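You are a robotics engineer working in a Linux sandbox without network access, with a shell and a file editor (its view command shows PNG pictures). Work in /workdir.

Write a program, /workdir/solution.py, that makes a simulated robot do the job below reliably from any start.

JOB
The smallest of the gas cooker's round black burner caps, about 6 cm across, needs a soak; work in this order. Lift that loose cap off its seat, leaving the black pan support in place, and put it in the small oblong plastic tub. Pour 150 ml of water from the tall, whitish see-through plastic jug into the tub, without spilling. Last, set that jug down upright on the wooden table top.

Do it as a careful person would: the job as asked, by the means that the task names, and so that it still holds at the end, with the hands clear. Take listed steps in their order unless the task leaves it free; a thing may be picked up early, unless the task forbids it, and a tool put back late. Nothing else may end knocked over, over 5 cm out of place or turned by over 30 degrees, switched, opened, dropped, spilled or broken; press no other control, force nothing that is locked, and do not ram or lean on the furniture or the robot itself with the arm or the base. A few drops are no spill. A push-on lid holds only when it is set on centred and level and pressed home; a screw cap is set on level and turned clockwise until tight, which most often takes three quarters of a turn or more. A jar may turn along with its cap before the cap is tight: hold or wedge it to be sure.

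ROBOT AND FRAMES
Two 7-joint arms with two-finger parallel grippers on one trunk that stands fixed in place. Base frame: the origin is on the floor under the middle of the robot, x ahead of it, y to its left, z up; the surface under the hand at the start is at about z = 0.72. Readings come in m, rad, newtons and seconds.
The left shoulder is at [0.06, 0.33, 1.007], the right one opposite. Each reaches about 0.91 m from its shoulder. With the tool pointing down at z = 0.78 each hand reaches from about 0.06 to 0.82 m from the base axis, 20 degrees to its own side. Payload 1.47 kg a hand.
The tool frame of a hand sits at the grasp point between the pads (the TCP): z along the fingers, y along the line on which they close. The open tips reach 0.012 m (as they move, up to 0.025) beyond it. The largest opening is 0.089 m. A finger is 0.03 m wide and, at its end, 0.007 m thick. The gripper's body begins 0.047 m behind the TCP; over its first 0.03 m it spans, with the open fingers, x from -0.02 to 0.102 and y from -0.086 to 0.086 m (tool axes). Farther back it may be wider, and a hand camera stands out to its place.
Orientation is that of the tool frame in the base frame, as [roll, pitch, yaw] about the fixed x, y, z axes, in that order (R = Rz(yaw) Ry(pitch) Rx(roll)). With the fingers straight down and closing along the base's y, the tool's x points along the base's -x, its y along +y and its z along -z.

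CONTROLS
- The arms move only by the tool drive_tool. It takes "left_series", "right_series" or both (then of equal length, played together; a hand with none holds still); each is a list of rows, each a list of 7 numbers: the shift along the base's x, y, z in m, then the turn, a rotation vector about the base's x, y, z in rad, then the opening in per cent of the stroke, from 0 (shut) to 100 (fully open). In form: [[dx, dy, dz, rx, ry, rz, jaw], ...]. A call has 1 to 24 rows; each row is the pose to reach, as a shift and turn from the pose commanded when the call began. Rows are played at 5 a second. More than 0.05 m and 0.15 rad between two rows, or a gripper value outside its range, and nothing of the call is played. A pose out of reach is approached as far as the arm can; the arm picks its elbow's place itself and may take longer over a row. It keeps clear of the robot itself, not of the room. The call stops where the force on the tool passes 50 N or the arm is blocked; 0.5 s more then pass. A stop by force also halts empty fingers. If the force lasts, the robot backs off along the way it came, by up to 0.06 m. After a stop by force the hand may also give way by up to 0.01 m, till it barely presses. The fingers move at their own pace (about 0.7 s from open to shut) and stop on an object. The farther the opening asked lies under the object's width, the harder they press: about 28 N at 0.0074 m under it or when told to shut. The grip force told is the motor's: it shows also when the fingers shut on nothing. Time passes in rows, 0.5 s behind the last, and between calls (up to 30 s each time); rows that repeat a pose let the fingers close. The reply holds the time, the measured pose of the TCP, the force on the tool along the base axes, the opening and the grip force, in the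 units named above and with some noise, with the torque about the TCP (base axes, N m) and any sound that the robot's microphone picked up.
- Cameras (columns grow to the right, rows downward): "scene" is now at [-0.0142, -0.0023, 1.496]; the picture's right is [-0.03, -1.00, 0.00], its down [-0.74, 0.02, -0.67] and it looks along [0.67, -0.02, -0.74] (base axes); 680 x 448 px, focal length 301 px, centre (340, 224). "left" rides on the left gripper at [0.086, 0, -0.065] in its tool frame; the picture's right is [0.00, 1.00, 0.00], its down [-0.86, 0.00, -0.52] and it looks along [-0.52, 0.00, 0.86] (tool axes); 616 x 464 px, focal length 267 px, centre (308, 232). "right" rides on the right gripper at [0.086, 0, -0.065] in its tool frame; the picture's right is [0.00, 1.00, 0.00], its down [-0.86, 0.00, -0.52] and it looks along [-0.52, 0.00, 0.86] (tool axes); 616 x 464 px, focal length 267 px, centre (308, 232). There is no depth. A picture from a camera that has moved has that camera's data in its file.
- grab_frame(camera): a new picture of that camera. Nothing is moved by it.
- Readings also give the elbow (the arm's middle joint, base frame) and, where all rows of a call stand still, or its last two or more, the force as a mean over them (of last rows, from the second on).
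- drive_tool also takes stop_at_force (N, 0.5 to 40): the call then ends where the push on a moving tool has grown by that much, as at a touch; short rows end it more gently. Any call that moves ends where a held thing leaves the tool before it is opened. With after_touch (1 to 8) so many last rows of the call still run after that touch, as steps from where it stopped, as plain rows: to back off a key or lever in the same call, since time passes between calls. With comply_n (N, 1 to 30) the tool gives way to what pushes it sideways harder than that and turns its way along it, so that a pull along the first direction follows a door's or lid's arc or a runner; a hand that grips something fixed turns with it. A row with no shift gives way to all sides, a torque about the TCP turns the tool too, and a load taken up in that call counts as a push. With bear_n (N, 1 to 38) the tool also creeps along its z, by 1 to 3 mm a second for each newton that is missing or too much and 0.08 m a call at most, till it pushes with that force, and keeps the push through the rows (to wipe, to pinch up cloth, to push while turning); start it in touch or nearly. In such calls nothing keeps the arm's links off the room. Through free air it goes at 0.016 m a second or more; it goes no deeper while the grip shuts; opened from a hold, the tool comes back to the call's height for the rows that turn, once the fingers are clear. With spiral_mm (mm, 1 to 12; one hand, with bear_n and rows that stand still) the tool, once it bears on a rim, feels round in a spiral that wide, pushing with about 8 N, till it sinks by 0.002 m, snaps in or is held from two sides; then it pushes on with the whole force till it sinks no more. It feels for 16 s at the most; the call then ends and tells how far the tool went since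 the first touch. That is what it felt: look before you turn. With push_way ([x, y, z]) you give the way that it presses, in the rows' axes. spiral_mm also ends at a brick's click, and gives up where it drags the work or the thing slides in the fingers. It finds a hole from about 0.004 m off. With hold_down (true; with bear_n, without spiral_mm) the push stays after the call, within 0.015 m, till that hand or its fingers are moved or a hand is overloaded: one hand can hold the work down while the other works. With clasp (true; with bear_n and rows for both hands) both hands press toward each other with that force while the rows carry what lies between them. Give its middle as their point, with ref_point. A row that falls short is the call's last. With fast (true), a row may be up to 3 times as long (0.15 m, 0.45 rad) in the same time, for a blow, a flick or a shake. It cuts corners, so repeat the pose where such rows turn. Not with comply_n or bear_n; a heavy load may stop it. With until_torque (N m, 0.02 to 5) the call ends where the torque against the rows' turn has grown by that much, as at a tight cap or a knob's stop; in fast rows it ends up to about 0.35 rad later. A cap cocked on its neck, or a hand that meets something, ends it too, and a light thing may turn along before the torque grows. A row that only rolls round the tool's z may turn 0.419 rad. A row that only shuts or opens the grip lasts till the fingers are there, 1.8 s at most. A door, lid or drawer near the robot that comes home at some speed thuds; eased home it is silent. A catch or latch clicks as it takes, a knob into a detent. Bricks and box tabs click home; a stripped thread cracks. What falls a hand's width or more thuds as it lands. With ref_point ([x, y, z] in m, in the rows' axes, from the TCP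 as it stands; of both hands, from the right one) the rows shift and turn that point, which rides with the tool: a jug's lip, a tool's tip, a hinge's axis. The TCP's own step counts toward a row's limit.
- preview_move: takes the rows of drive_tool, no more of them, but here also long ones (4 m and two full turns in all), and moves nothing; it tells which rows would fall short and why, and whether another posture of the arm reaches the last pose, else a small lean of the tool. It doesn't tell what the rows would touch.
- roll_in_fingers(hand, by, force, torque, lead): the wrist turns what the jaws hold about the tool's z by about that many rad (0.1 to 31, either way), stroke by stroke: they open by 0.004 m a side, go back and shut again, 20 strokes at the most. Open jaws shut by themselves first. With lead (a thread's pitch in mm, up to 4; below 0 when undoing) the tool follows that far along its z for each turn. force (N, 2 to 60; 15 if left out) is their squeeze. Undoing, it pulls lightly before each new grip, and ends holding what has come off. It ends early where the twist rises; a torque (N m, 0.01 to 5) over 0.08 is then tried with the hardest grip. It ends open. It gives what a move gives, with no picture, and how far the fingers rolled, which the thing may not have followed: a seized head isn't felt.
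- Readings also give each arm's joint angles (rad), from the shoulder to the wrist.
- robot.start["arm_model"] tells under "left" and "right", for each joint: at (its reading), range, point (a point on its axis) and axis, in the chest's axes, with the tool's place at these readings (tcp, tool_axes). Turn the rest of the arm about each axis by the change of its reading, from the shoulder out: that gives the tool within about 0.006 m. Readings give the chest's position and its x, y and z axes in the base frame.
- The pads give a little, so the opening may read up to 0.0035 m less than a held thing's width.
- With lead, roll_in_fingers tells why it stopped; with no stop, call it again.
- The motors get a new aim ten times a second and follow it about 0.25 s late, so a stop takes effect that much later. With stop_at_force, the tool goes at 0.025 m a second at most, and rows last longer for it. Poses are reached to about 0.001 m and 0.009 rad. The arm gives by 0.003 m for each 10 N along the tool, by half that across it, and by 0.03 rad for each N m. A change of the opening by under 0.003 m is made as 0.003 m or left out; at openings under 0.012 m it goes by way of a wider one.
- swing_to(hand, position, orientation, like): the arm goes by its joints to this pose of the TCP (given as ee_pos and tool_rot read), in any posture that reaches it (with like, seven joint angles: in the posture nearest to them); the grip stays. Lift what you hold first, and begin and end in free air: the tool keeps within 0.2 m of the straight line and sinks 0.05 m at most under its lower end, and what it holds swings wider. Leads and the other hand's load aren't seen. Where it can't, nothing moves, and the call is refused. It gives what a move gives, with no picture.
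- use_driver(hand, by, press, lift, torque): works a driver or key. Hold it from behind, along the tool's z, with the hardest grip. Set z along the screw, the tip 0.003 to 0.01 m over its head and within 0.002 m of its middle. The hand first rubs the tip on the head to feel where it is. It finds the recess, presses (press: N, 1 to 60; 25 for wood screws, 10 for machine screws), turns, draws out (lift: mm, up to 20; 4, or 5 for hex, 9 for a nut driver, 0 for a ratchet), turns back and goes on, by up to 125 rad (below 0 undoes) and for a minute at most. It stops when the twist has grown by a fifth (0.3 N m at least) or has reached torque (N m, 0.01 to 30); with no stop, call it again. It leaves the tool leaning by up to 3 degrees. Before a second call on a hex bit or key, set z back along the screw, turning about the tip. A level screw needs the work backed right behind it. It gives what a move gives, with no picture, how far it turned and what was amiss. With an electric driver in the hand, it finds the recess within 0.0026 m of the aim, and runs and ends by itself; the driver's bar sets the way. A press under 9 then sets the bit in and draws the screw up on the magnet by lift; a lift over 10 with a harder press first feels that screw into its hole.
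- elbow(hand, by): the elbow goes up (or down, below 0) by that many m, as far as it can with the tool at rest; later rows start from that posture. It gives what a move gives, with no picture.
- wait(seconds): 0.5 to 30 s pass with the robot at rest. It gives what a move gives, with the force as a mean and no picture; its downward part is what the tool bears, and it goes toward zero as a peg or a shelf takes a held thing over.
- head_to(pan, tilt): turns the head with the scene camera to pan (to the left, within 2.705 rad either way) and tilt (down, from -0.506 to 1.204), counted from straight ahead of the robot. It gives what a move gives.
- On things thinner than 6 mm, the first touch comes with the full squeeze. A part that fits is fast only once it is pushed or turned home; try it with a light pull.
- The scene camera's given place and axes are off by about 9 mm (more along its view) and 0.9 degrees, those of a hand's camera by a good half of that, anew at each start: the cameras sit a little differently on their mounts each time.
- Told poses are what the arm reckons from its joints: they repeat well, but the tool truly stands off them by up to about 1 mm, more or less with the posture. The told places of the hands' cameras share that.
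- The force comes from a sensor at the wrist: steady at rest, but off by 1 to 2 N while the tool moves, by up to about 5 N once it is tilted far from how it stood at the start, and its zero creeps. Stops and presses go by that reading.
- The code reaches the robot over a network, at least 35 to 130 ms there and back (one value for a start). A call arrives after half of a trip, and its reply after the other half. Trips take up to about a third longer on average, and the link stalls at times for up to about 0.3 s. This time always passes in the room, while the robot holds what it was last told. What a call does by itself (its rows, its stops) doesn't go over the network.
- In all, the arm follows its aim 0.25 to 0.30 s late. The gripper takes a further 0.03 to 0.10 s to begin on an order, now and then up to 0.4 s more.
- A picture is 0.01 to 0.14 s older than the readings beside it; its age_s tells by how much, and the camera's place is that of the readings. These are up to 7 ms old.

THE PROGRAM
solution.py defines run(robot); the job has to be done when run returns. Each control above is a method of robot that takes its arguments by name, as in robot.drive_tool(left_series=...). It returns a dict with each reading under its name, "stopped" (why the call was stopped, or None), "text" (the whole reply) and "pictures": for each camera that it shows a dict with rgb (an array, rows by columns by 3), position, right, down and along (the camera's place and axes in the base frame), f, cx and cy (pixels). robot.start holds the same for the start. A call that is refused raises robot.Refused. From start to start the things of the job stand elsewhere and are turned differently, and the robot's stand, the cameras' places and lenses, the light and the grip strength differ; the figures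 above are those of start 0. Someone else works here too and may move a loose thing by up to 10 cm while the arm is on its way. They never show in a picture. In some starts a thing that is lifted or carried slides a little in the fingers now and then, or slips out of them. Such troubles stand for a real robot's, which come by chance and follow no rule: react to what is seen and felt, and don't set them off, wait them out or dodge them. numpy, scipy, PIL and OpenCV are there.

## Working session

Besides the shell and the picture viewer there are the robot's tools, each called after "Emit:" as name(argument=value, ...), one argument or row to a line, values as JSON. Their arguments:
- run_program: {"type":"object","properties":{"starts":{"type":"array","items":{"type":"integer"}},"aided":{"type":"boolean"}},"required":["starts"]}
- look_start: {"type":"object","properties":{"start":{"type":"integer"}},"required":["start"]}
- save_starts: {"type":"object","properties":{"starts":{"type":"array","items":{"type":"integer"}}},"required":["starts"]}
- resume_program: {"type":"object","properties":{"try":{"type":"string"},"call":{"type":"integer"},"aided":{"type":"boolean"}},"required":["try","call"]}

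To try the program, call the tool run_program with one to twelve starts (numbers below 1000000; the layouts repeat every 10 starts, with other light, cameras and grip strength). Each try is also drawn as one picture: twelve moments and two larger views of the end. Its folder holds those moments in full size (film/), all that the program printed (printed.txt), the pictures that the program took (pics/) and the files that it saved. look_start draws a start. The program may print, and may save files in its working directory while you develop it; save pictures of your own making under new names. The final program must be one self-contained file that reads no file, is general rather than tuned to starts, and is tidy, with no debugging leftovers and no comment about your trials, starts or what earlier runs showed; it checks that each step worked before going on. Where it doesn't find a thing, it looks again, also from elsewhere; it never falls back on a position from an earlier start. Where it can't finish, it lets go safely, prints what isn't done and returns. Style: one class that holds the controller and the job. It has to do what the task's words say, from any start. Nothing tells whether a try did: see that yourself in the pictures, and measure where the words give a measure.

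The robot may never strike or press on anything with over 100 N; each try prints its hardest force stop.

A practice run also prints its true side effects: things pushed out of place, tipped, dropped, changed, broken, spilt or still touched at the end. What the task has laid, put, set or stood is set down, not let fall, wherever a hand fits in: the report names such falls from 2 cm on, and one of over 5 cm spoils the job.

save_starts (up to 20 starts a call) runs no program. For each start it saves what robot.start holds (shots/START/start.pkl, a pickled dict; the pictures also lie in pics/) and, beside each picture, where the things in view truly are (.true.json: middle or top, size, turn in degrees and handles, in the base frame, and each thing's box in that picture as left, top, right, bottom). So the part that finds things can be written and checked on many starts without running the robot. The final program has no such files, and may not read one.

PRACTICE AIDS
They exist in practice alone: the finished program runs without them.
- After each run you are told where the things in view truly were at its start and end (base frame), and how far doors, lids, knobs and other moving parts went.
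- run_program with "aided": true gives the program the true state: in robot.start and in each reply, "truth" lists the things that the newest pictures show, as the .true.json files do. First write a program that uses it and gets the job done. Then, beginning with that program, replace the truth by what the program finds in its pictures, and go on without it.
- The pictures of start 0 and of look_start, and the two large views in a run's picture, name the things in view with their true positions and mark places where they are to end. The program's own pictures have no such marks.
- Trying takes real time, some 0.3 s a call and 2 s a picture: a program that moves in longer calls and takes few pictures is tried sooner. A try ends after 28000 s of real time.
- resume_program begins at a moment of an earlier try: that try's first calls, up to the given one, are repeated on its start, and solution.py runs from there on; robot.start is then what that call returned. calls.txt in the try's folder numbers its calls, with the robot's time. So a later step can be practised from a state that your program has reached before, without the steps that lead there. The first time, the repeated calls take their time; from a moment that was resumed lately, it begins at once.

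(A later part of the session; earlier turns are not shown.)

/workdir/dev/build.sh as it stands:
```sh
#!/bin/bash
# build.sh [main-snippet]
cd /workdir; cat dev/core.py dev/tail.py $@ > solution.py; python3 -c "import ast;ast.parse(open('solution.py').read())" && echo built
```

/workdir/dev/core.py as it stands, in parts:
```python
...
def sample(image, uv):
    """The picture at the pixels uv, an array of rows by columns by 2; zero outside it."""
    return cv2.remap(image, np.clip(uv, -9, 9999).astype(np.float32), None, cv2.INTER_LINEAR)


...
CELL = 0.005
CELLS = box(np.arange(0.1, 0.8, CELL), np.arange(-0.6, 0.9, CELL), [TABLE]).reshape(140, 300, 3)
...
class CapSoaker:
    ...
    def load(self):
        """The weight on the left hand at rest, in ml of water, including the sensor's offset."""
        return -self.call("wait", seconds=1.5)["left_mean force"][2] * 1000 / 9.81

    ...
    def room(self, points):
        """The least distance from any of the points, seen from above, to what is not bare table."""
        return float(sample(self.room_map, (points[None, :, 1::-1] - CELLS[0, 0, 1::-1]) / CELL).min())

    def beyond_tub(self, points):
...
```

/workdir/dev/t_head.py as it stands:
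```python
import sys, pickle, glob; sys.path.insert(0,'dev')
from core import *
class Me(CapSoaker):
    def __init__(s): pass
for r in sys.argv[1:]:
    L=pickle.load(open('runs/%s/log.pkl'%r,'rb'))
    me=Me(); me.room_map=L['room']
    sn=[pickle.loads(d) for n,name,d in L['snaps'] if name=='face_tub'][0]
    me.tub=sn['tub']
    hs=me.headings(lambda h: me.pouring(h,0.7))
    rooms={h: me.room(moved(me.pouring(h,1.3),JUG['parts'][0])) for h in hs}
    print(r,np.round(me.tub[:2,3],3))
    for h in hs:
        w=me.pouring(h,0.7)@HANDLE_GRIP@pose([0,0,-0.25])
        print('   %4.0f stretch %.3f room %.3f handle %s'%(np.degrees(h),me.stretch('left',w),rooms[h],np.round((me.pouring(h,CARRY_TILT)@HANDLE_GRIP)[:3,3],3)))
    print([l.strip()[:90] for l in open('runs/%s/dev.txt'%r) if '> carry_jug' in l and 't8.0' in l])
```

View /tmp/room.png

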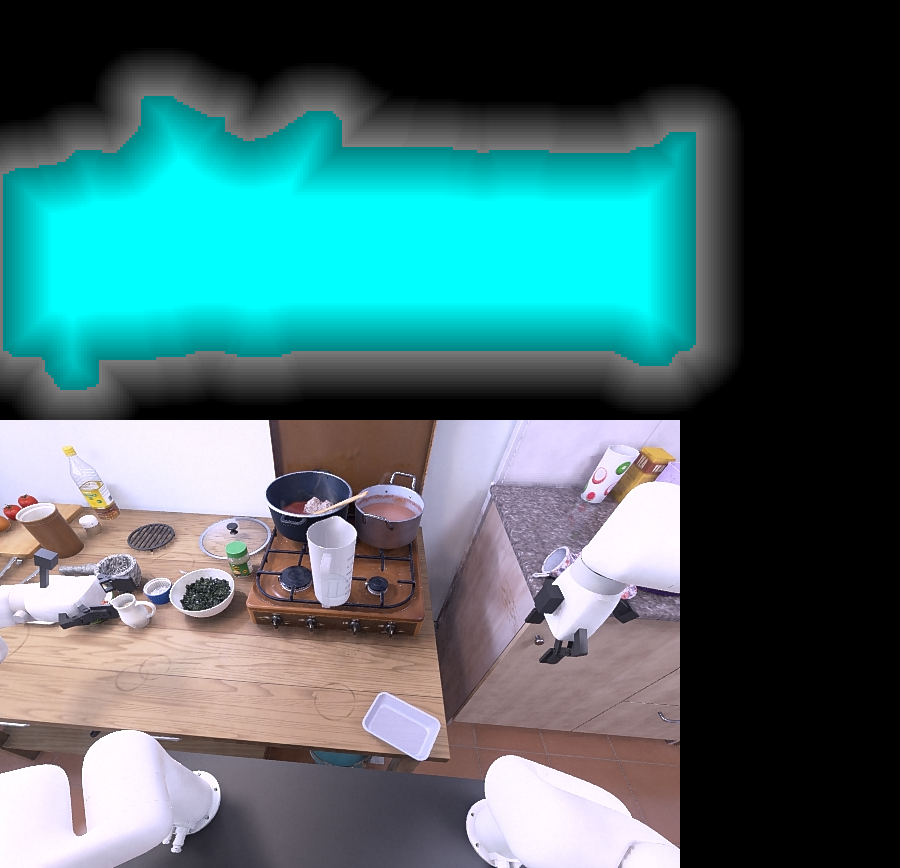

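```bash
cd /workdir; python3 - <<'E'
p='dev/core.py'; s=open(p).read()
a='''        return float(sample(self.room_map, (points[None, :, 1::-1] - CELLS[0, 0, 1::-1]) / CELL).min())
'''
b='''        cells = (np.clip(points, CELLS[0, 0], CELLS[-1, -1]) - CELLS[0, 0]) / CELL
        return float(sample(self.room_map, cells[None, :, 1::-1]).min())
'''
assert s.count(a)==1; s=s.replace(a,b)
open(p,'w').write(s)
E
grep -n "self.room(" dev/core.py; python3 dev/t_head.py 031_start155 031_start151 ; dev/build.sh
```

```text
829:        free = self.beyond_tub(place) > CAP_RADIUS + 0.004 and self.room(moved(upright(place, best), HAND_OUTLINE)) > 0
906:                self.room(p[None]) - 0.03, self.beyond_tub(p), 0.08) - 0.1 * np.linalg.norm(p - place))
914:            return min(self.room(at[None, :3, 3]), abs(self.beyond_tub(at[:3, 3]))) > 0.024
983:        rooms = [min(0.07, self.room(moved(upright(place[:3, 3], yaw), HAND_OUTLINE))) for yaw in yaws]
1217:        rooms = {h: self.room(moved(self.pouring(h, 1.3), JUG["parts"][0])) for h in headings}
031_start155 [ 0.273 -0.134]
    -60 stretch 0.382 room -0.104 handle [0.179 0.045 0.968]
    -50 stretch 0.326 room -0.115 handle [0.15  0.026 0.968]
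    -70 stretch 0.437 room -0.071 handle [0.212 0.058 0.968]
     20 stretch 0.291 room -0.101 handle [ 0.081 -0.195  0.968]
    -40 stretch 0.274 room -0.115 handle [0.124 0.002 0.968]
    -80 stretch 0.492 room -0.034 handle [0.246 0.066 0.968]
     10 stretch 0.244 room -0.101 handle [ 0.073 -0.161  0.968]
    -30 stretch 0.230 room -0.115 handle [ 0.103 -0.026  0.968]
    -90 stretch 0.545 room -0.002 handle [0.281 0.068 0.968]
      0 stretch 0.207 room -0.115 handle [ 0.072 -0.126  0.968]
    -20 stretch 0.199 room -0.115 handle [ 0.087 -0.057  0.968]
    -10 stretch 0.190 room -0.115 handle [ 0.076 -0.091  0.968]
['[  82.1] > carry_jug call 70 (0.1513 -0.1339 0.8019 y-0.0 t8.0)', '[  89.3] > carry_jug call 80 (0.1587 -0.0923 0.8019 y-20.0 t8.0)']
031_start151 [0.285 0.04 ]
    -70 stretch 0.403 room -0.054 handle [0.223 0.232 0.968]
    -60 stretch 0.353 room -0.088 handle [0.191 0.219 0.968]
    -80 stretch 0.450 room -0.018 handle [0.258 0.24  0.968]
    -50 stretch 0.301 room -0.110 handle [0.161 0.2   0.968]
    -90 stretch 0.493 room 0.027 handle [0.293 0.242 0.968]
    -40 stretch 0.247 room -0.110 handle [0.136 0.176 0.968]
    -30 stretch 0.191 room -0.110 handle [0.114 0.148 0.968]
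    -20 stretch 0.136 room -0.110 handle [0.098 0.117 0.968]
     20 stretch 0.120 room -0.115 handle [ 0.093 -0.021  0.968]
    -10 stretch 0.083 room -0.103 handle [0.088 0.083 0.968]
     10 stretch 0.069 room -0.115 handle [0.085 0.013 0.968]
      0 stretch 0.047 room -0.113 handle [0.083 0.048 0.968]
['[  82.8] > carry_jug call 68 (0.2637 0.1601 0.8019 y-80.0 t8.0)']
built
```

Emit:
run_program(
  starts=[1005,155,165,175,185,195,171,181],
  aided=true,
)

```text
start 1005: the program ran to its end; ended at 160 s after 125 calls; force stops 0; side effects: none; picture: runs/032_start1005/film.png
truly, at the start (base frame, m): small burner cap middle [0.701, -0.062, 0.83], turned 180.0 degrees; clear plastic tub middle [0.273, -0.133, 0.741], turned -26.0 degrees; plastic jug middle [0.62, 0.077, 0.937], turned -4.0 degrees; back left ring knob middle [0.567, 0.135, 0.767], turned to 0.0 degrees (shut 0.0, open 160.0); front left ring knob middle [0.567, 0.245, 0.767], turned to 0.0 degrees (shut 0.0, open 160.0); back right ring knob middle [0.567, 0.0, 0.767], turned to 0.0 degrees (shut 0.0, open 160.0); large burner cap middle [0.708, 0.201, 0.83], turned 180.0 degrees; front right ring knob middle [0.567, -0.11, 0.767], turned to 0.0 degrees (shut 0.0, open 160.0)
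truly, at the end (base frame, m): clear plastic tub middle [0.274, -0.133, 0.741], turned -26.0 degrees; plastic jug middle [0.423, 0.126, 0.826], turned -20.0 degrees; milk jug middle [0.565, 0.685, 0.77], turned -80.0 degrees; bowl of boiled managu middle [0.655, 0.5, 0.76], turned 180.0 degrees; oven mitt middle [0.655, -0.627, 0.954]; front left ring knob middle [0.567, 0.245, 0.767], turned to 0.0 degrees (shut 0.0, open 160.0); front right ring knob middle [0.567, -0.11, 0.767], turned to 0.0 degrees (shut 0.0, open 160.0); right table drawer middle [0.434, 0.53, 0.616], slid to -0.0 (shut 0.0, open 0.32)
truly, parts that move: back left ring knob turns from 0 (shut) to 160 (open) degrees: 0 at the start, 0 to 0 on the way, 0 at the end; front left ring knob turns from 0 (shut) to 160 (open) degrees: 0 at the start, 0 to 0 on the way, 0 at the end; back right ring knob turns from 0 (shut) to 160 (open) degrees: 0 at the start, 0 to 0 on the way, 0 at the end; front right ring knob turns from 0 (shut) to 160 (open) degrees: 0 at the start, 0 to 0 on the way, 0 at the end; right table drawer slides from 0 (shut) to 320 (open) mm: -0 at the start, -0 to -0 on the way, -0 at the end
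[  81.3] < take_jug  END volume 387.824471960678 opening 0.0156
[ 152.2] END set-down weight 409.3 volume 247.4
Done: the cap soaks in 147 ml and the jug stands on the table.
[ 159.4] END real 520 s cpu 7 mem 167

start 155: the program ran to its end; ended at 162 s after 126 calls; force stops 0; side effects: none; picture: runs/032_start155/film.png
truly, at the start (base frame, m): small burner cap middle [0.701, -0.062, 0.83], turned 180.0 degrees; clear plastic tub middle [0.273, -0.133, 0.741], turned -26.0 degrees; plastic jug middle [0.62, 0.077, 0.937], turned -4.0 degrees; back left ring knob middle [0.567, 0.135, 0.767], turned to 0.0 degrees (shut 0.0, open 160.0)
truly, at the end (base frame, m): clear plastic tub middle [0.273, -0.133, 0.741], turned -26.0 degrees; plastic jug middle [0.424, 0.126, 0.826], turned -20.0 degrees; milk jug middle [0.565, 0.685, 0.77], turned -80.0 degrees; bowl of boiled managu middle [0.655, 0.5, 0.76], turned 180.0 degrees; oven mitt middle [0.655, -0.627, 0.954]; front left ring knob middle [0.567, 0.245, 0.767], turned to 0.0 degrees (shut 0.0, open 160.0); front right ring knob middle [0.567, -0.11, 0.767], turned to 0.0 degrees (shut 0.0, open 160.0); right table drawer middle [0.434, 0.53, 0.616], slid to -0.0 (shut 0.0, open 0.32)
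truly, parts that move: back left ring knob turns from 0 (shut) to 160 (open) degrees: 0 at the start, 0 to 0 on the way, 0 at the end; front left ring knob turns from 0 (shut) to 160 (open) degrees: 0 at the start, 0 to 0 on the way, 0 at the end; right table drawer slides from 0 (shut) to 320 (open) mm: -0 at the start, -0 to -0 on the way, -0 at the end; front right ring knob turns from 0 (shut) to 160 (open) degrees: 0 at the start, 0 to 0 on the way, 0 at the end; back right ring knob turns from 0 (shut) to 160 (open) degrees: 0 at the start, 0 to 0 on the way, 0 at the end
[  80.7] < take_jug  END volume 306.4596057184806 opening 0.0156
[ 154.3] END set-down weight 334.9 volume 164.0
Done: the cap soaks in 149 ml and the jug stands on the table.
[ 161.4] END real 535 s cpu 6 mem 167

start 165: the program ran to its end; ended at 293 s after 208 calls; force stops 0; side effects: none; picture: runs/032_start165/film.png
truly, at the start (base frame, m): small burner cap middle [0.701, -0.062, 0.83], turned 180.0 degrees; clear plastic tub middle [0.273, -0.133, 0.741], turned -26.0 degrees; plastic jug middle [0.62, 0.077, 0.937], turned -4.0 degrees; back left ring knob middle [0.567, 0.135, 0.767], turned to 0.0 degrees (shut 0.0, open 160.0); front right ring knob middle [0.567, -0.11, 0.767], turned to 0.0 degrees (shut 0.0, open 160.0); back right ring knob middle [0.567, 0.0, 0.767], turned to 0.0 degrees (shut 0.0, open 160.0); front left ring knob middle [0.567, 0.245, 0.767], turned to 0.0 degrees (shut 0.0, open 160.0)
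truly, at the end (base frame, m): clear plastic tub middle [0.273, -0.132, 0.741], turned -26.0 degrees; plastic jug middle [0.424, 0.128, 0.826], turned -19.0 degrees; milk jug middle [0.565, 0.685, 0.77], turned -80.0 degrees; bowl of boiled managu middle [0.655, 0.5, 0.76], turned 180.0 degrees; oven mitt middle [0.655, -0.627, 0.954]; front left ring knob middle [0.567, 0.245, 0.767], turned to 0.0 degrees (shut 0.0, open 160.0); front right ring knob middle [0.567, -0.11, 0.767], turned to 0.0 degrees (shut 0.0, open 160.0); right table drawer middle [0.434, 0.53, 0.616], slid to -0.0 (shut 0.0, open 0.32)
truly, parts that move: back left ring knob turns from 0 (shut) to 160 (open) degrees: 0 at the start, 0 to 0 on the way, 0 at the end; front right ring knob turns from 0 (shut) to 160 (open) degrees: 0 at the start, 0 to 0 on the way, 0 at the end; back right ring knob turns from 0 (shut) to 160 (open) degrees: 0 at the start, 0 to 0 on the way, 0 at the end; front left ring knob turns from 0 (shut) to 160 (open) degrees: 0 at the start, 0 to 0 on the way, 0 at the end; right table drawer slides from 0 (shut) to 320 (open) mm: -0 at the start, -0 to -0 on the way, -0 at the end
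[  35.3] STOPPED 30 drive_tool stopped in row 4 (right hand): the held thing left the tool; the commanded pose is now the measured one [-1.4, -0.1, 2.
Trouble in putting the cap in the tub: the right arm was stopped: stopped in row 4 (right hand): the held thing left the tool; the commanded pose is now the measured one
[  64.2] < take_jug  END volume 335.7448969217447 opening 0.0156
[  88.6] STOPPED 68 drive_tool stopped in row 7 (right hand): the held thing left the tool; the commanded pose is now the measured one [-1.0, 0.1, -2.
Trouble in putting the cap in the tub: the right arm was stopped: stopped in row 7 (right hand): the held thing left the tool; the commanded pose is now the measured one
[ 139.9] STOPPED 100 drive_tool stopped in row 5 (right hand): the held thing left the tool; the commanded pose is now the measured one [-1.2, -0.2, -
Trouble in putting the cap in the tub: the right arm was stopped: stopped in row 5 (right hand): the held thing left the tool; the commanded pose is now the measured one
[ 212.4] < take_jug  END volume 335.7448969217447 opening 0.0156
[ 285.6] END set-down weight 364.9 volume 193.2
Done: the cap soaks in 147 ml and the jug stands on the table.
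[ 293.3] END real 871 s cpu 10 mem 167

start 175: the program ran to its end; ended at 248 s after 189 calls; force stops 0; side effects: none; picture: runs/032_start175/film.png
truly, at the start (base frame, m): small burner cap middle [0.701, -0.062, 0.83], turned 180.0 degrees; clear plastic tub middle [0.273, -0.133, 0.741], turned -26.0 degrees; plastic jug middle [0.62, 0.077, 0.937], turned -4.0 degrees; back left ring knob middle [0.567, 0.135, 0.767], turned to 0.0 degrees (shut 0.0, open 160.0); back right ring knob middle [0.567, 0.0, 0.767], turned to 0.0 degrees (shut 0.0, open 160.0)
truly, at the end (base frame, m): clear plastic tub middle [0.274, -0.133, 0.741], turned -26.0 degrees; plastic jug middle [0.423, 0.127, 0.826], turned -19.0 degrees; milk jug middle [0.565, 0.685, 0.77], turned -80.0 degrees; bowl of boiled managu middle [0.655, 0.5, 0.76], turned 180.0 degrees; oven mitt middle [0.655, -0.627, 0.954]; front left ring knob middle [0.567, 0.245, 0.767], turned to 0.0 degrees (shut 0.0, open 160.0); front right ring knob middle [0.567, -0.11, 0.767], turned to 0.0 degrees (shut 0.0, open 160.0); right table drawer middle [0.434, 0.53, 0.616], slid to -0.0 (shut 0.0, open 0.32)
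truly, parts that move: back left ring knob turns from 0 (shut) to 160 (open) degrees: 0 at the start, 0 to 0 on the way, 0 at the end; back right ring knob turns from 0 (shut) to 160 (open) degrees: 0 at the start, 0 to 0 on the way, 0 at the end; front left ring knob turns from 0 (shut) to 160 (open) degrees: 0 at the start, 0 to 0 on the way, 0 at the end; right table drawer slides from 0 (shut) to 320 (open) mm: -0 at the start, -0 to -0 on the way, -0 at the end; front right ring knob turns from 0 (shut) to 160 (open) degrees: 0 at the start, 0 to 0 on the way, 0 at the end
[  34.7] STOPPED 30 drive_tool stopped in row 4 (right hand): the held thing left the tool; the commanded pose is now the measured one [0.0, 0.2, -0.1
Trouble in putting the cap in the tub: the right arm was stopped: stopped in row 4 (right hand): the held thing left the tool; the commanded pose is now the measured one
[ 105.9] < take_jug  END volume 372.1509575716329 opening 0.0160
Trouble in pouring 150 ml into the tub: the handle has slid in the fingers
[ 143.9] END set-down weight 558.1 volume 382.1
[ 167.3] < take_jug  END volume 382.05980292784517 opening 0.0160
[ 239.8] END set-down weight 399.1 volume 231.7
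Done: the cap soaks in 150 ml and the jug stands on the table.
[ 247.6] END real 688 s cpu 9 mem 167

start 185: the program ran to its end; ended at 205 s after 160 calls; force stops 0; side effects: none; picture: runs/032_start185/film.png
truly, at the start (base frame, m): small burner cap middle [0.701, -0.062, 0.83], turned 180.0 degrees; clear plastic tub middle [0.273, -0.133, 0.741], turned -26.0 degrees; plastic jug middle [0.62, 0.077, 0.937], turned -4.0 degrees; back left ring knob middle [0.567, 0.135, 0.767], turned to 0.0 degrees (shut 0.0, open 160.0); back right ring knob middle [0.567, 0.0, 0.767], turned to 0.0 degrees (shut 0.0, open 160.0); front left ring knob middle [0.567, 0.245, 0.767], turned to 0.0 degrees (shut 0.0, open 160.0); front right ring knob middle [0.567, -0.11, 0.767], turned to 0.0 degrees (shut 0.0, open 160.0); large burner cap middle [0.708, 0.201, 0.83], turned 180.0 degrees
truly, at the end (base frame, m): clear plastic tub middle [0.273, -0.133, 0.741], turned -26.0 degrees; plastic jug middle [0.423, 0.126, 0.826], turned -20.0 degrees; milk jug middle [0.565, 0.685, 0.77], turned -80.0 degrees; bowl of boiled managu middle [0.655, 0.5, 0.76], turned 180.0 degrees; oven mitt middle [0.655, -0.627, 0.954]; front left ring knob middle [0.567, 0.245, 0.767], turned to 0.0 degrees (shut 0.0, open 160.0); front right ring knob middle [0.567, -0.11, 0.767], turned to 0.0 degrees (shut 0.0, open 160.0); right table drawer middle [0.434, 0.53, 0.616], slid to -0.0 (shut 0.0, open 0.32)
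truly, parts that move: back left ring knob turns from 0 (shut) to 160 (open) degrees: 0 at the start, 0 to 0 on the way, 0 at the end; back right ring knob turns from 0 (shut) to 160 (open) degrees: 0 at the start, 0 to 0 on the way, 0 at the end; front left ring knob turns from 0 (shut) to 160 (open) degrees: 0 at the start, 0 to 0 on the way, 0 at the end; front right ring knob turns from 0 (shut) to 160 (open) degrees: 0 at the start, 0 to 0 on the way, 0 at the end; right table drawer slides from 0 (shut) to 320 (open) mm: -0 at the start, -0 to -0 on the way, -0 at the end
[  78.4] < take_jug  END volume 410.5582115892127 opening 0.0156
Trouble in pouring 150 ml into the tub: the handle has slid in the fingers
[ 130.6] END set-down weight 437.8 volume 287.3
[ 153.8] < take_jug  END volume 287.3424335381276 opening 0.0156
[ 198.1] END set-down weight 423.0 volume 274.1
Done: the cap soaks in 147 ml and the jug stands on the table.
[ 205.3] END real 586 s cpu 7 mem 167

start 195: the program ran to its end; ended at 201 s after 154 calls; force stops 0; side effects: none; picture: runs/032_start195/film.png
truly, at the start (base frame, m): small burner cap middle [0.701, -0.062, 0.83], turned 180.0 degrees; clear plastic tub middle [0.273, -0.133, 0.741], turned -26.0 degrees; plastic jug middle [0.62, 0.077, 0.937], turned -4.0 degrees; back left ring knob middle [0.567, 0.135, 0.767], turned to 0.0 degrees (shut 0.0, open 160.0)
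truly, at the end (base frame, m): clear plastic tub middle [0.273, -0.133, 0.741], turned -26.0 degrees; plastic jug middle [0.424, 0.126, 0.826], turned -20.0 degrees; milk jug middle [0.565, 0.685, 0.77], turned -80.0 degrees; bowl of boiled managu middle [0.655, 0.5, 0.76], turned 180.0 degrees; oven mitt middle [0.655, -0.627, 0.954]; front left ring knob middle [0.567, 0.245, 0.767], turned to 0.0 degrees (shut 0.0, open 160.0); front right ring knob middle [0.567, -0.11, 0.767], turned to 0.0 degrees (shut 0.0, open 160.0); right table drawer middle [0.434, 0.53, 0.616], slid to -0.0 (shut 0.0, open 0.32)
truly, parts that move: back left ring knob turns from 0 (shut) to 160 (open) degrees: 0 at the start, 0 to 0 on the way, 0 at the end; front left ring knob turns from 0 (shut) to 160 (open) degrees: 0 at the start, 0 to 0 on the way, 0 at the end; right table drawer slides from 0 (shut) to 320 (open) mm: -0 at the start, -0 to -0 on the way, -0 at the end; front right ring knob turns from 0 (shut) to 160 (open) degrees: 0 at the start, 0 to 0 on the way, 0 at the end; back right ring knob turns from 0 (shut) to 160 (open) degrees: 0 at the start, 0 to 0 on the way, 0 at the end
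[  35.3] STOPPED 31 drive_tool stopped in row 8 (right hand): the held thing left the tool; the commanded pose is now the measured one [-0.2, 0.1, 0.5
Trouble in putting the cap in the tub: the right arm was stopped: stopped in row 8 (right hand): the held thing left the tool; the commanded pose is now the measured one
[  60.4] STOPPED 49 drive_tool stopped in row 4 (right hand): the held thing left the tool; the commanded pose is now the measured one [-0.1, -0.1, 0.
Trouble in putting the cap in the tub: the right arm was stopped: stopped in row 4 (right hand): the held thing left the tool; the commanded pose is now the measured one
[ 129.7] < take_jug  END volume 306.46318284837355 opening 0.0159
[ 193.3] END set-down weight 326.2 volume 163.5
Done: the cap soaks in 148 ml and the jug stands on the table.
[ 200.5] END real 545 s cpu 8 mem 166

start 171: the program ran to its end; ended at 162 s after 117 calls; force stops 0; side effects: none; picture: runs/032_start171/film.png
truly, at the start (base frame, m): small burner cap middle [0.701, -0.062, 0.83], turned 180.0 degrees; clear plastic tub middle [0.285, 0.04, 0.741], turned -142.0 degrees; plastic jug middle [0.62, 0.077, 0.937], turned -4.0 degrees; back left ring knob middle [0.567, 0.135, 0.767], turned to 0.0 degrees (shut 0.0, open 160.0); front left ring knob middle [0.567, 0.245, 0.767], turned to 0.0 degrees (shut 0.0, open 160.0); large burner cap middle [0.708, 0.201, 0.83], turned 180.0 degrees; back right ring knob middle [0.567, 0.0, 0.767], turned to 0.0 degrees (shut 0.0, open 160.0); front right ring knob middle [0.567, -0.11, 0.767], turned to 0.0 degrees (shut 0.0, open 160.0)
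truly, at the end (base frame, m): clear plastic tub middle [0.285, 0.04, 0.741], turned -142.0 degrees; plastic jug middle [0.444, 0.135, 0.826], turned -21.0 degrees; milk jug middle [0.565, 0.685, 0.77], turned -80.0 degrees; bowl of boiled managu middle [0.655, 0.5, 0.76], turned 180.0 degrees; oven mitt middle [0.655, -0.627, 0.954]; front left ring knob middle [0.567, 0.245, 0.767], turned to 0.0 degrees (shut 0.0, open 160.0); front right ring knob middle [0.567, -0.11, 0.767], turned to 0.0 degrees (shut 0.0, open 160.0); right table drawer middle [0.434, 0.53, 0.616], slid to -0.0 (shut 0.0, open 0.32)
truly, parts that move: back left ring knob turns from 0 (shut) to 160 (open) degrees: 0 at the start, 0 to 0 on the way, 0 at the end; front left ring knob turns from 0 (shut) to 160 (open) degrees: 0 at the start, 0 to 0 on the way, 0 at the end; back right ring knob turns from 0 (shut) to 160 (open) degrees: 0 at the start, 0 to 0 on the way, 0 at the end; front right ring knob turns from 0 (shut) to 160 (open) degrees: 0 at the start, 0 to 0 on the way, 0 at the end; right table drawer slides from 0 (shut) to 320 (open) mm: -0 at the start, -0 to -0 on the way, -0 at the end
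[  86.9] < take_jug  END volume 363.45978706714476 opening 0.0156
[ 154.4] END set-down weight 340.5 volume 215.8
Done: the cap soaks in 152 ml and the jug stands on the table.
[ 162.0] END real 584 s cpu 6 mem 169

start 181: the program ran to its end; ended at 149 s after 117 calls; force stops 0; side effects: none; picture: runs/032_start181/film.png
truly, at the start (base frame, m): small burner cap middle [0.701, -0.062, 0.83], turned 180.0 degrees; clear plastic tub middle [0.285, 0.04, 0.741], turned -142.0 degrees; plastic jug middle [0.62, 0.077, 0.937], turned -4.0 degrees; oven mitt middle [0.655, -0.627, 0.954]; purple basin middle [0.724, -0.803, 0.993], turned 180.0 degrees; back left ring knob middle [0.567, 0.135, 0.767], turned to 0.0 degrees (shut 0.0, open 160.0); front left ring knob middle [0.567, 0.245, 0.767], turned to 0.0 degrees (shut 0.0, open 160.0)
truly, at the end (base frame, m): clear plastic tub middle [0.285, 0.04, 0.741], turned -142.0 degrees; plastic jug middle [0.439, 0.141, 0.826], turned -19.0 degrees; milk jug middle [0.565, 0.685, 0.77], turned -80.0 degrees; bowl of boiled managu middle [0.655, 0.5, 0.76], turned 180.0 degrees; oven mitt middle [0.655, -0.627, 0.954]; front left ring knob middle [0.567, 0.245, 0.767], turned to 0.0 degrees (shut 0.0, open 160.0); front right ring knob middle [0.567, -0.11, 0.767], turned to 0.0 degrees (shut 0.0, open 160.0); right table drawer middle [0.434, 0.53, 0.616], slid to -0.0 (shut 0.0, open 0.32)
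truly, parts that move: back left ring knob turns from 0 (shut) to 160 (open) degrees: 0 at the start, 0 to 0 on the way, 0 at the end; front left ring knob turns from 0 (shut) to 160 (open) degrees: 0 at the start, 0 to 0 on the way, 0 at the end; right table drawer slides from 0 (shut) to 320 (open) mm: -0 at the start, -0 to -0 on the way, -0 at the end; front right ring knob turns from 0 (shut) to 160 (open) degrees: 0 at the start, 0 to 0 on the way, 0 at the end; back right ring knob turns from 0 (shut) to 160 (open) degrees: 0 at the start, 0 to 0 on the way, 0 at the end
[  80.0] < take_jug  END volume 370.4055564571421 opening 0.0155
[ 142.1] END set-down weight 399.6 volume 225.2
Done: the cap soaks in 146 ml and the jug stands on the table.
[ 149.2] END real 460 s cpu 6 mem 168
```

```bash
cd /workdir; for r in runs/032_start*; do echo == $r; grep -E "> carry_jug.*t8.0|< tip_to|< read_water|fall short" $r/dev.txt | sed -E 's/R\[.*//' | awk '/tip_to/{n++; if(n!=1 && n!=4) next} {print}' | cut -c1-140; done; python3 - <<'E'
import pickle
L=pickle.load(open('/workdir/runs/032_start155/log.pkl','rb'))
t=L['views'][-1]['truth']
for k in ('plastic jug','clear plastic tub'): print(t[k])
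E
```

```text
== runs/032_start1005
[  81.3] > carry_jug call 68 (0.2324 -0.0197 0.8019 y-70.0 t8.0)
[  90.0] < tip_to  L[ 2.33 -1.07 -1.8   2.26  0.32  1.48 -1.46] 
[  92.1] < read_water  volume 394.5 tare 119.2 poured 0.0 crest 0.00
[ 105.1] < tip_to  L[ 2.33 -1.06 -1.8   2.27  0.33  1.48 -1.47] 
[ 107.2] < read_water  volume 258.8 tare 109.2 poured 135.7 crest -0.30
[ 117.7] < read_water  volume 249.0 tare 143.4 poured 145.5 crest -0.38
[ 128.4] < read_water  volume 247.4 tare 122.6 poured 147.1 crest -0.35
== runs/032_start155
[  80.7] > carry_jug call 68 (0.2315 -0.0194 0.8019 y-70.0 t8.0)
[  89.4] < tip_to  L[ 2.31 -1.08 -1.79  2.28  0.32  1.47 -1.46] 
[  91.5] < read_water  volume 313.0 tare 159.0 poured 0.0 crest 0.00
[ 105.5] < tip_to  L[ 2.32 -1.06 -1.79  2.28  0.33  1.48 -1.46] 
[ 107.6] < read_water  volume 175.1 tare 169.5 poured 137.9 crest -0.36
[ 118.4] < read_water  volume 171.8 tare 185.0 poured 141.1 crest -0.23
[ 130.4] < read_water  volume 164.0 tare 203.9 poured 148.9 crest -0.24
== runs/032_start165
[ 212.4] > carry_jug call 151 (0.2315 -0.0196 0.8019 y-70.0 t8.0)
[ 221.9] < tip_to  L[ 2.24 -1.01 -1.75  2.36  0.37  1.4  -1.5 ] 
[ 224.0] < read_water  volume 340.5 tare -38.8 poured 0.0 crest 0.00
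[ 238.5] < tip_to  L[ 2.25 -0.99 -1.75  2.35  0.39  1.41 -1.5 ] 
[ 240.6] < read_water  volume 211.5 tare -44.3 poured 129.0 crest -0.03
[ 251.5] < read_water  volume 198.6 tare -28.4 poured 141.9 crest -0.09
[ 261.9] < read_water  volume 193.2 tare -35.2 poured 147.3 crest -0.12
== runs/032_start171
[  86.9] > carry_jug call 68 (0.2644 0.1596 0.8019 y-80.0 t8.0)
[  96.6] < tip_to  L[ 2.05 -1.11 -1.84  2.1   0.07  2.02 -1.5 ] 
[  98.8] < read_water  volume 368.2 tare 24.3 poured 0.0 crest 0.00
[ 113.1] < tip_to  L[ 2.05 -1.1  -1.83  2.11  0.07  2.02 -1.48] 
[ 115.2] < read_water  volume 244.1 tare 28.1 poured 124.1 crest 0.20
[ 129.5] < read_water  volume 215.8 tare 41.1 poured 152.4 crest 0.09
== runs/032_start175
[ 105.9] > carry_jug call 87 (0.2311 -0.0195 0.8019 y-70.0 t8.0)
[ 114.5] < tip_to  L[ 2.31 -1.06 -1.77  2.26  0.3   1.48 -1.46] 
[ 116.5] < read_water  volume 382.1 tare 207.1 poured 0.0 crest 0.00
[ 167.3] > carry_jug call 131 (0.2311 -0.0195 0.8019 y-70.0 t8.0)
[ 177.7] < read_water  volume 382.1 tare 201.0 poured 0.0 crest 0.00
[ 180.2] < tip_to  L[ 2.62 -0.96 -1.93  2.05  0.37  1.5  -0.99] 
[ 193.0] < read_water  volume 255.7 tare 188.7 poured 126.4 crest 0.04
[ 203.7] < read_water  volume 244.4 tare 191.9 poured 137.7 crest 0.03
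[ 216.0] < read_water  volume 231.7 tare 194.4 poured 150.4 crest -0.02
== runs/032_start181
[  80.0] > carry_jug call 68 (0.2633 0.1601 0.8019 y-80.0 t8.0)
[  89.1] < tip_to  L[ 2.06 -1.1  -1.84  2.1   0.07  2.03 -1.5 ] 
[  91.1] < read_water  volume 371.7 tare 130.9 poured 0.0 crest 0.00
[ 103.4] < tip_to  L[ 2.05 -1.09 -1.84  2.11  0.07  2.02 -1.49] 
[ 105.5] < read_water  volume 245.6 tare 128.5 poured 126.0 crest -0.03
[ 118.3] < read_water  volume 225.2 tare 140.7 poured 146.4 crest 0.05
== runs/032_start185
[  78.4] > carry_jug call 68 (0.2322 -0.0192 0.8019 y-70.0 t8.0)
[  86.8] < tip_to  L[ 2.34 -1.06 -1.77  2.23  0.28  1.51 -1.45] 
[  88.9] < read_water  volume 420.6 tare 200.2 poured 0.0 crest 0.00
[ 101.6] < tip_to  L[ 2.33 -1.02 -1.76  2.24  0.3   1.5  -1.45] 
[ 103.6] < read_water  volume 287.3 tare 205.0 poured 133.3 crest -0.18
[ 153.8] > carry_jug call 122 (0.2322 -0.0192 0.8019 y-70.0 t8.0)
[ 164.2] < read_water  volume 287.1 tare 187.0 poured 133.5 crest -0.19
[ 174.3] < read_water  volume 274.1 tare 205.0 poured 146.5 crest -0.36
== runs/032_start195
[ 129.7] > carry_jug call 105 (0.2316 -0.0195 0.8019 y-70.0 t8.0)
[ 138.2] < tip_to  L[ 2.32 -1.08 -1.79  2.27  0.32  1.48 -1.47] 
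[ 140.3] < read_water  volume 311.2 tare 162.8 poured 0.0 crest 0.00
[ 156.3] < tip_to  L[ 2.33 -1.06 -1.8   2.26  0.32  1.48 -1.46] 
[ 158.3] < read_water  volume 177.5 tare 171.1 poured 133.7 crest 0.02
[ 170.2] < read_water  volume 163.5 tare 134.2 poured 147.7 crest 0.05
{'name': 'plastic jug', 'centre': [0.424, 0.126, 0.826], 'size': [0.192, 0.124, 0.212], 'yaw': -20.0, 'tilt': 0, 'foot_top_z': [0.72, 0.932]}
{'name': 'clear plastic tub', 'centre': [0.273, -0.133, 0.741], 'size': [0.112, 0.166, 0.042], 'yaw': -26.0, 'tilt': 0, 'foot_top_z': [0.72, 0.762]}
```

View /workdir/runs/032_start155/film.png

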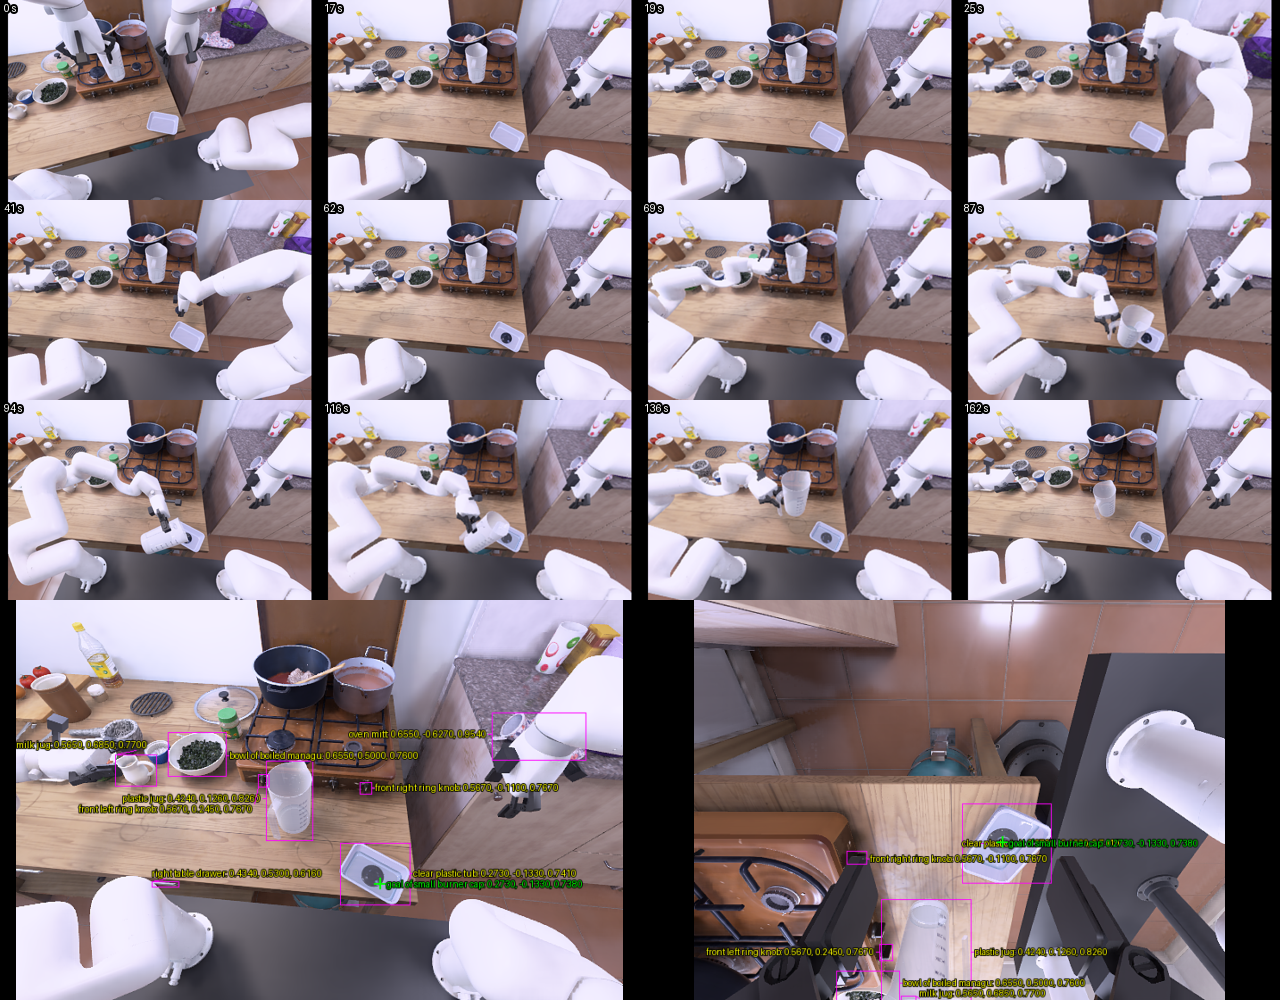

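```bash
cd /workdir; cp dev/core.py dev/core_v022.py; cp dev/core.py solution.py; awk 'length>120' solution.py; python3 -m pyflakes solution.py 2>&1 | head -3; grep -nE "truth|open\(|pickle|DEV|TODO|start [0-9]" solution.py; wc -l solution.py
```

```text
python3.13: No module named pyflakes
1304 solution.py
```

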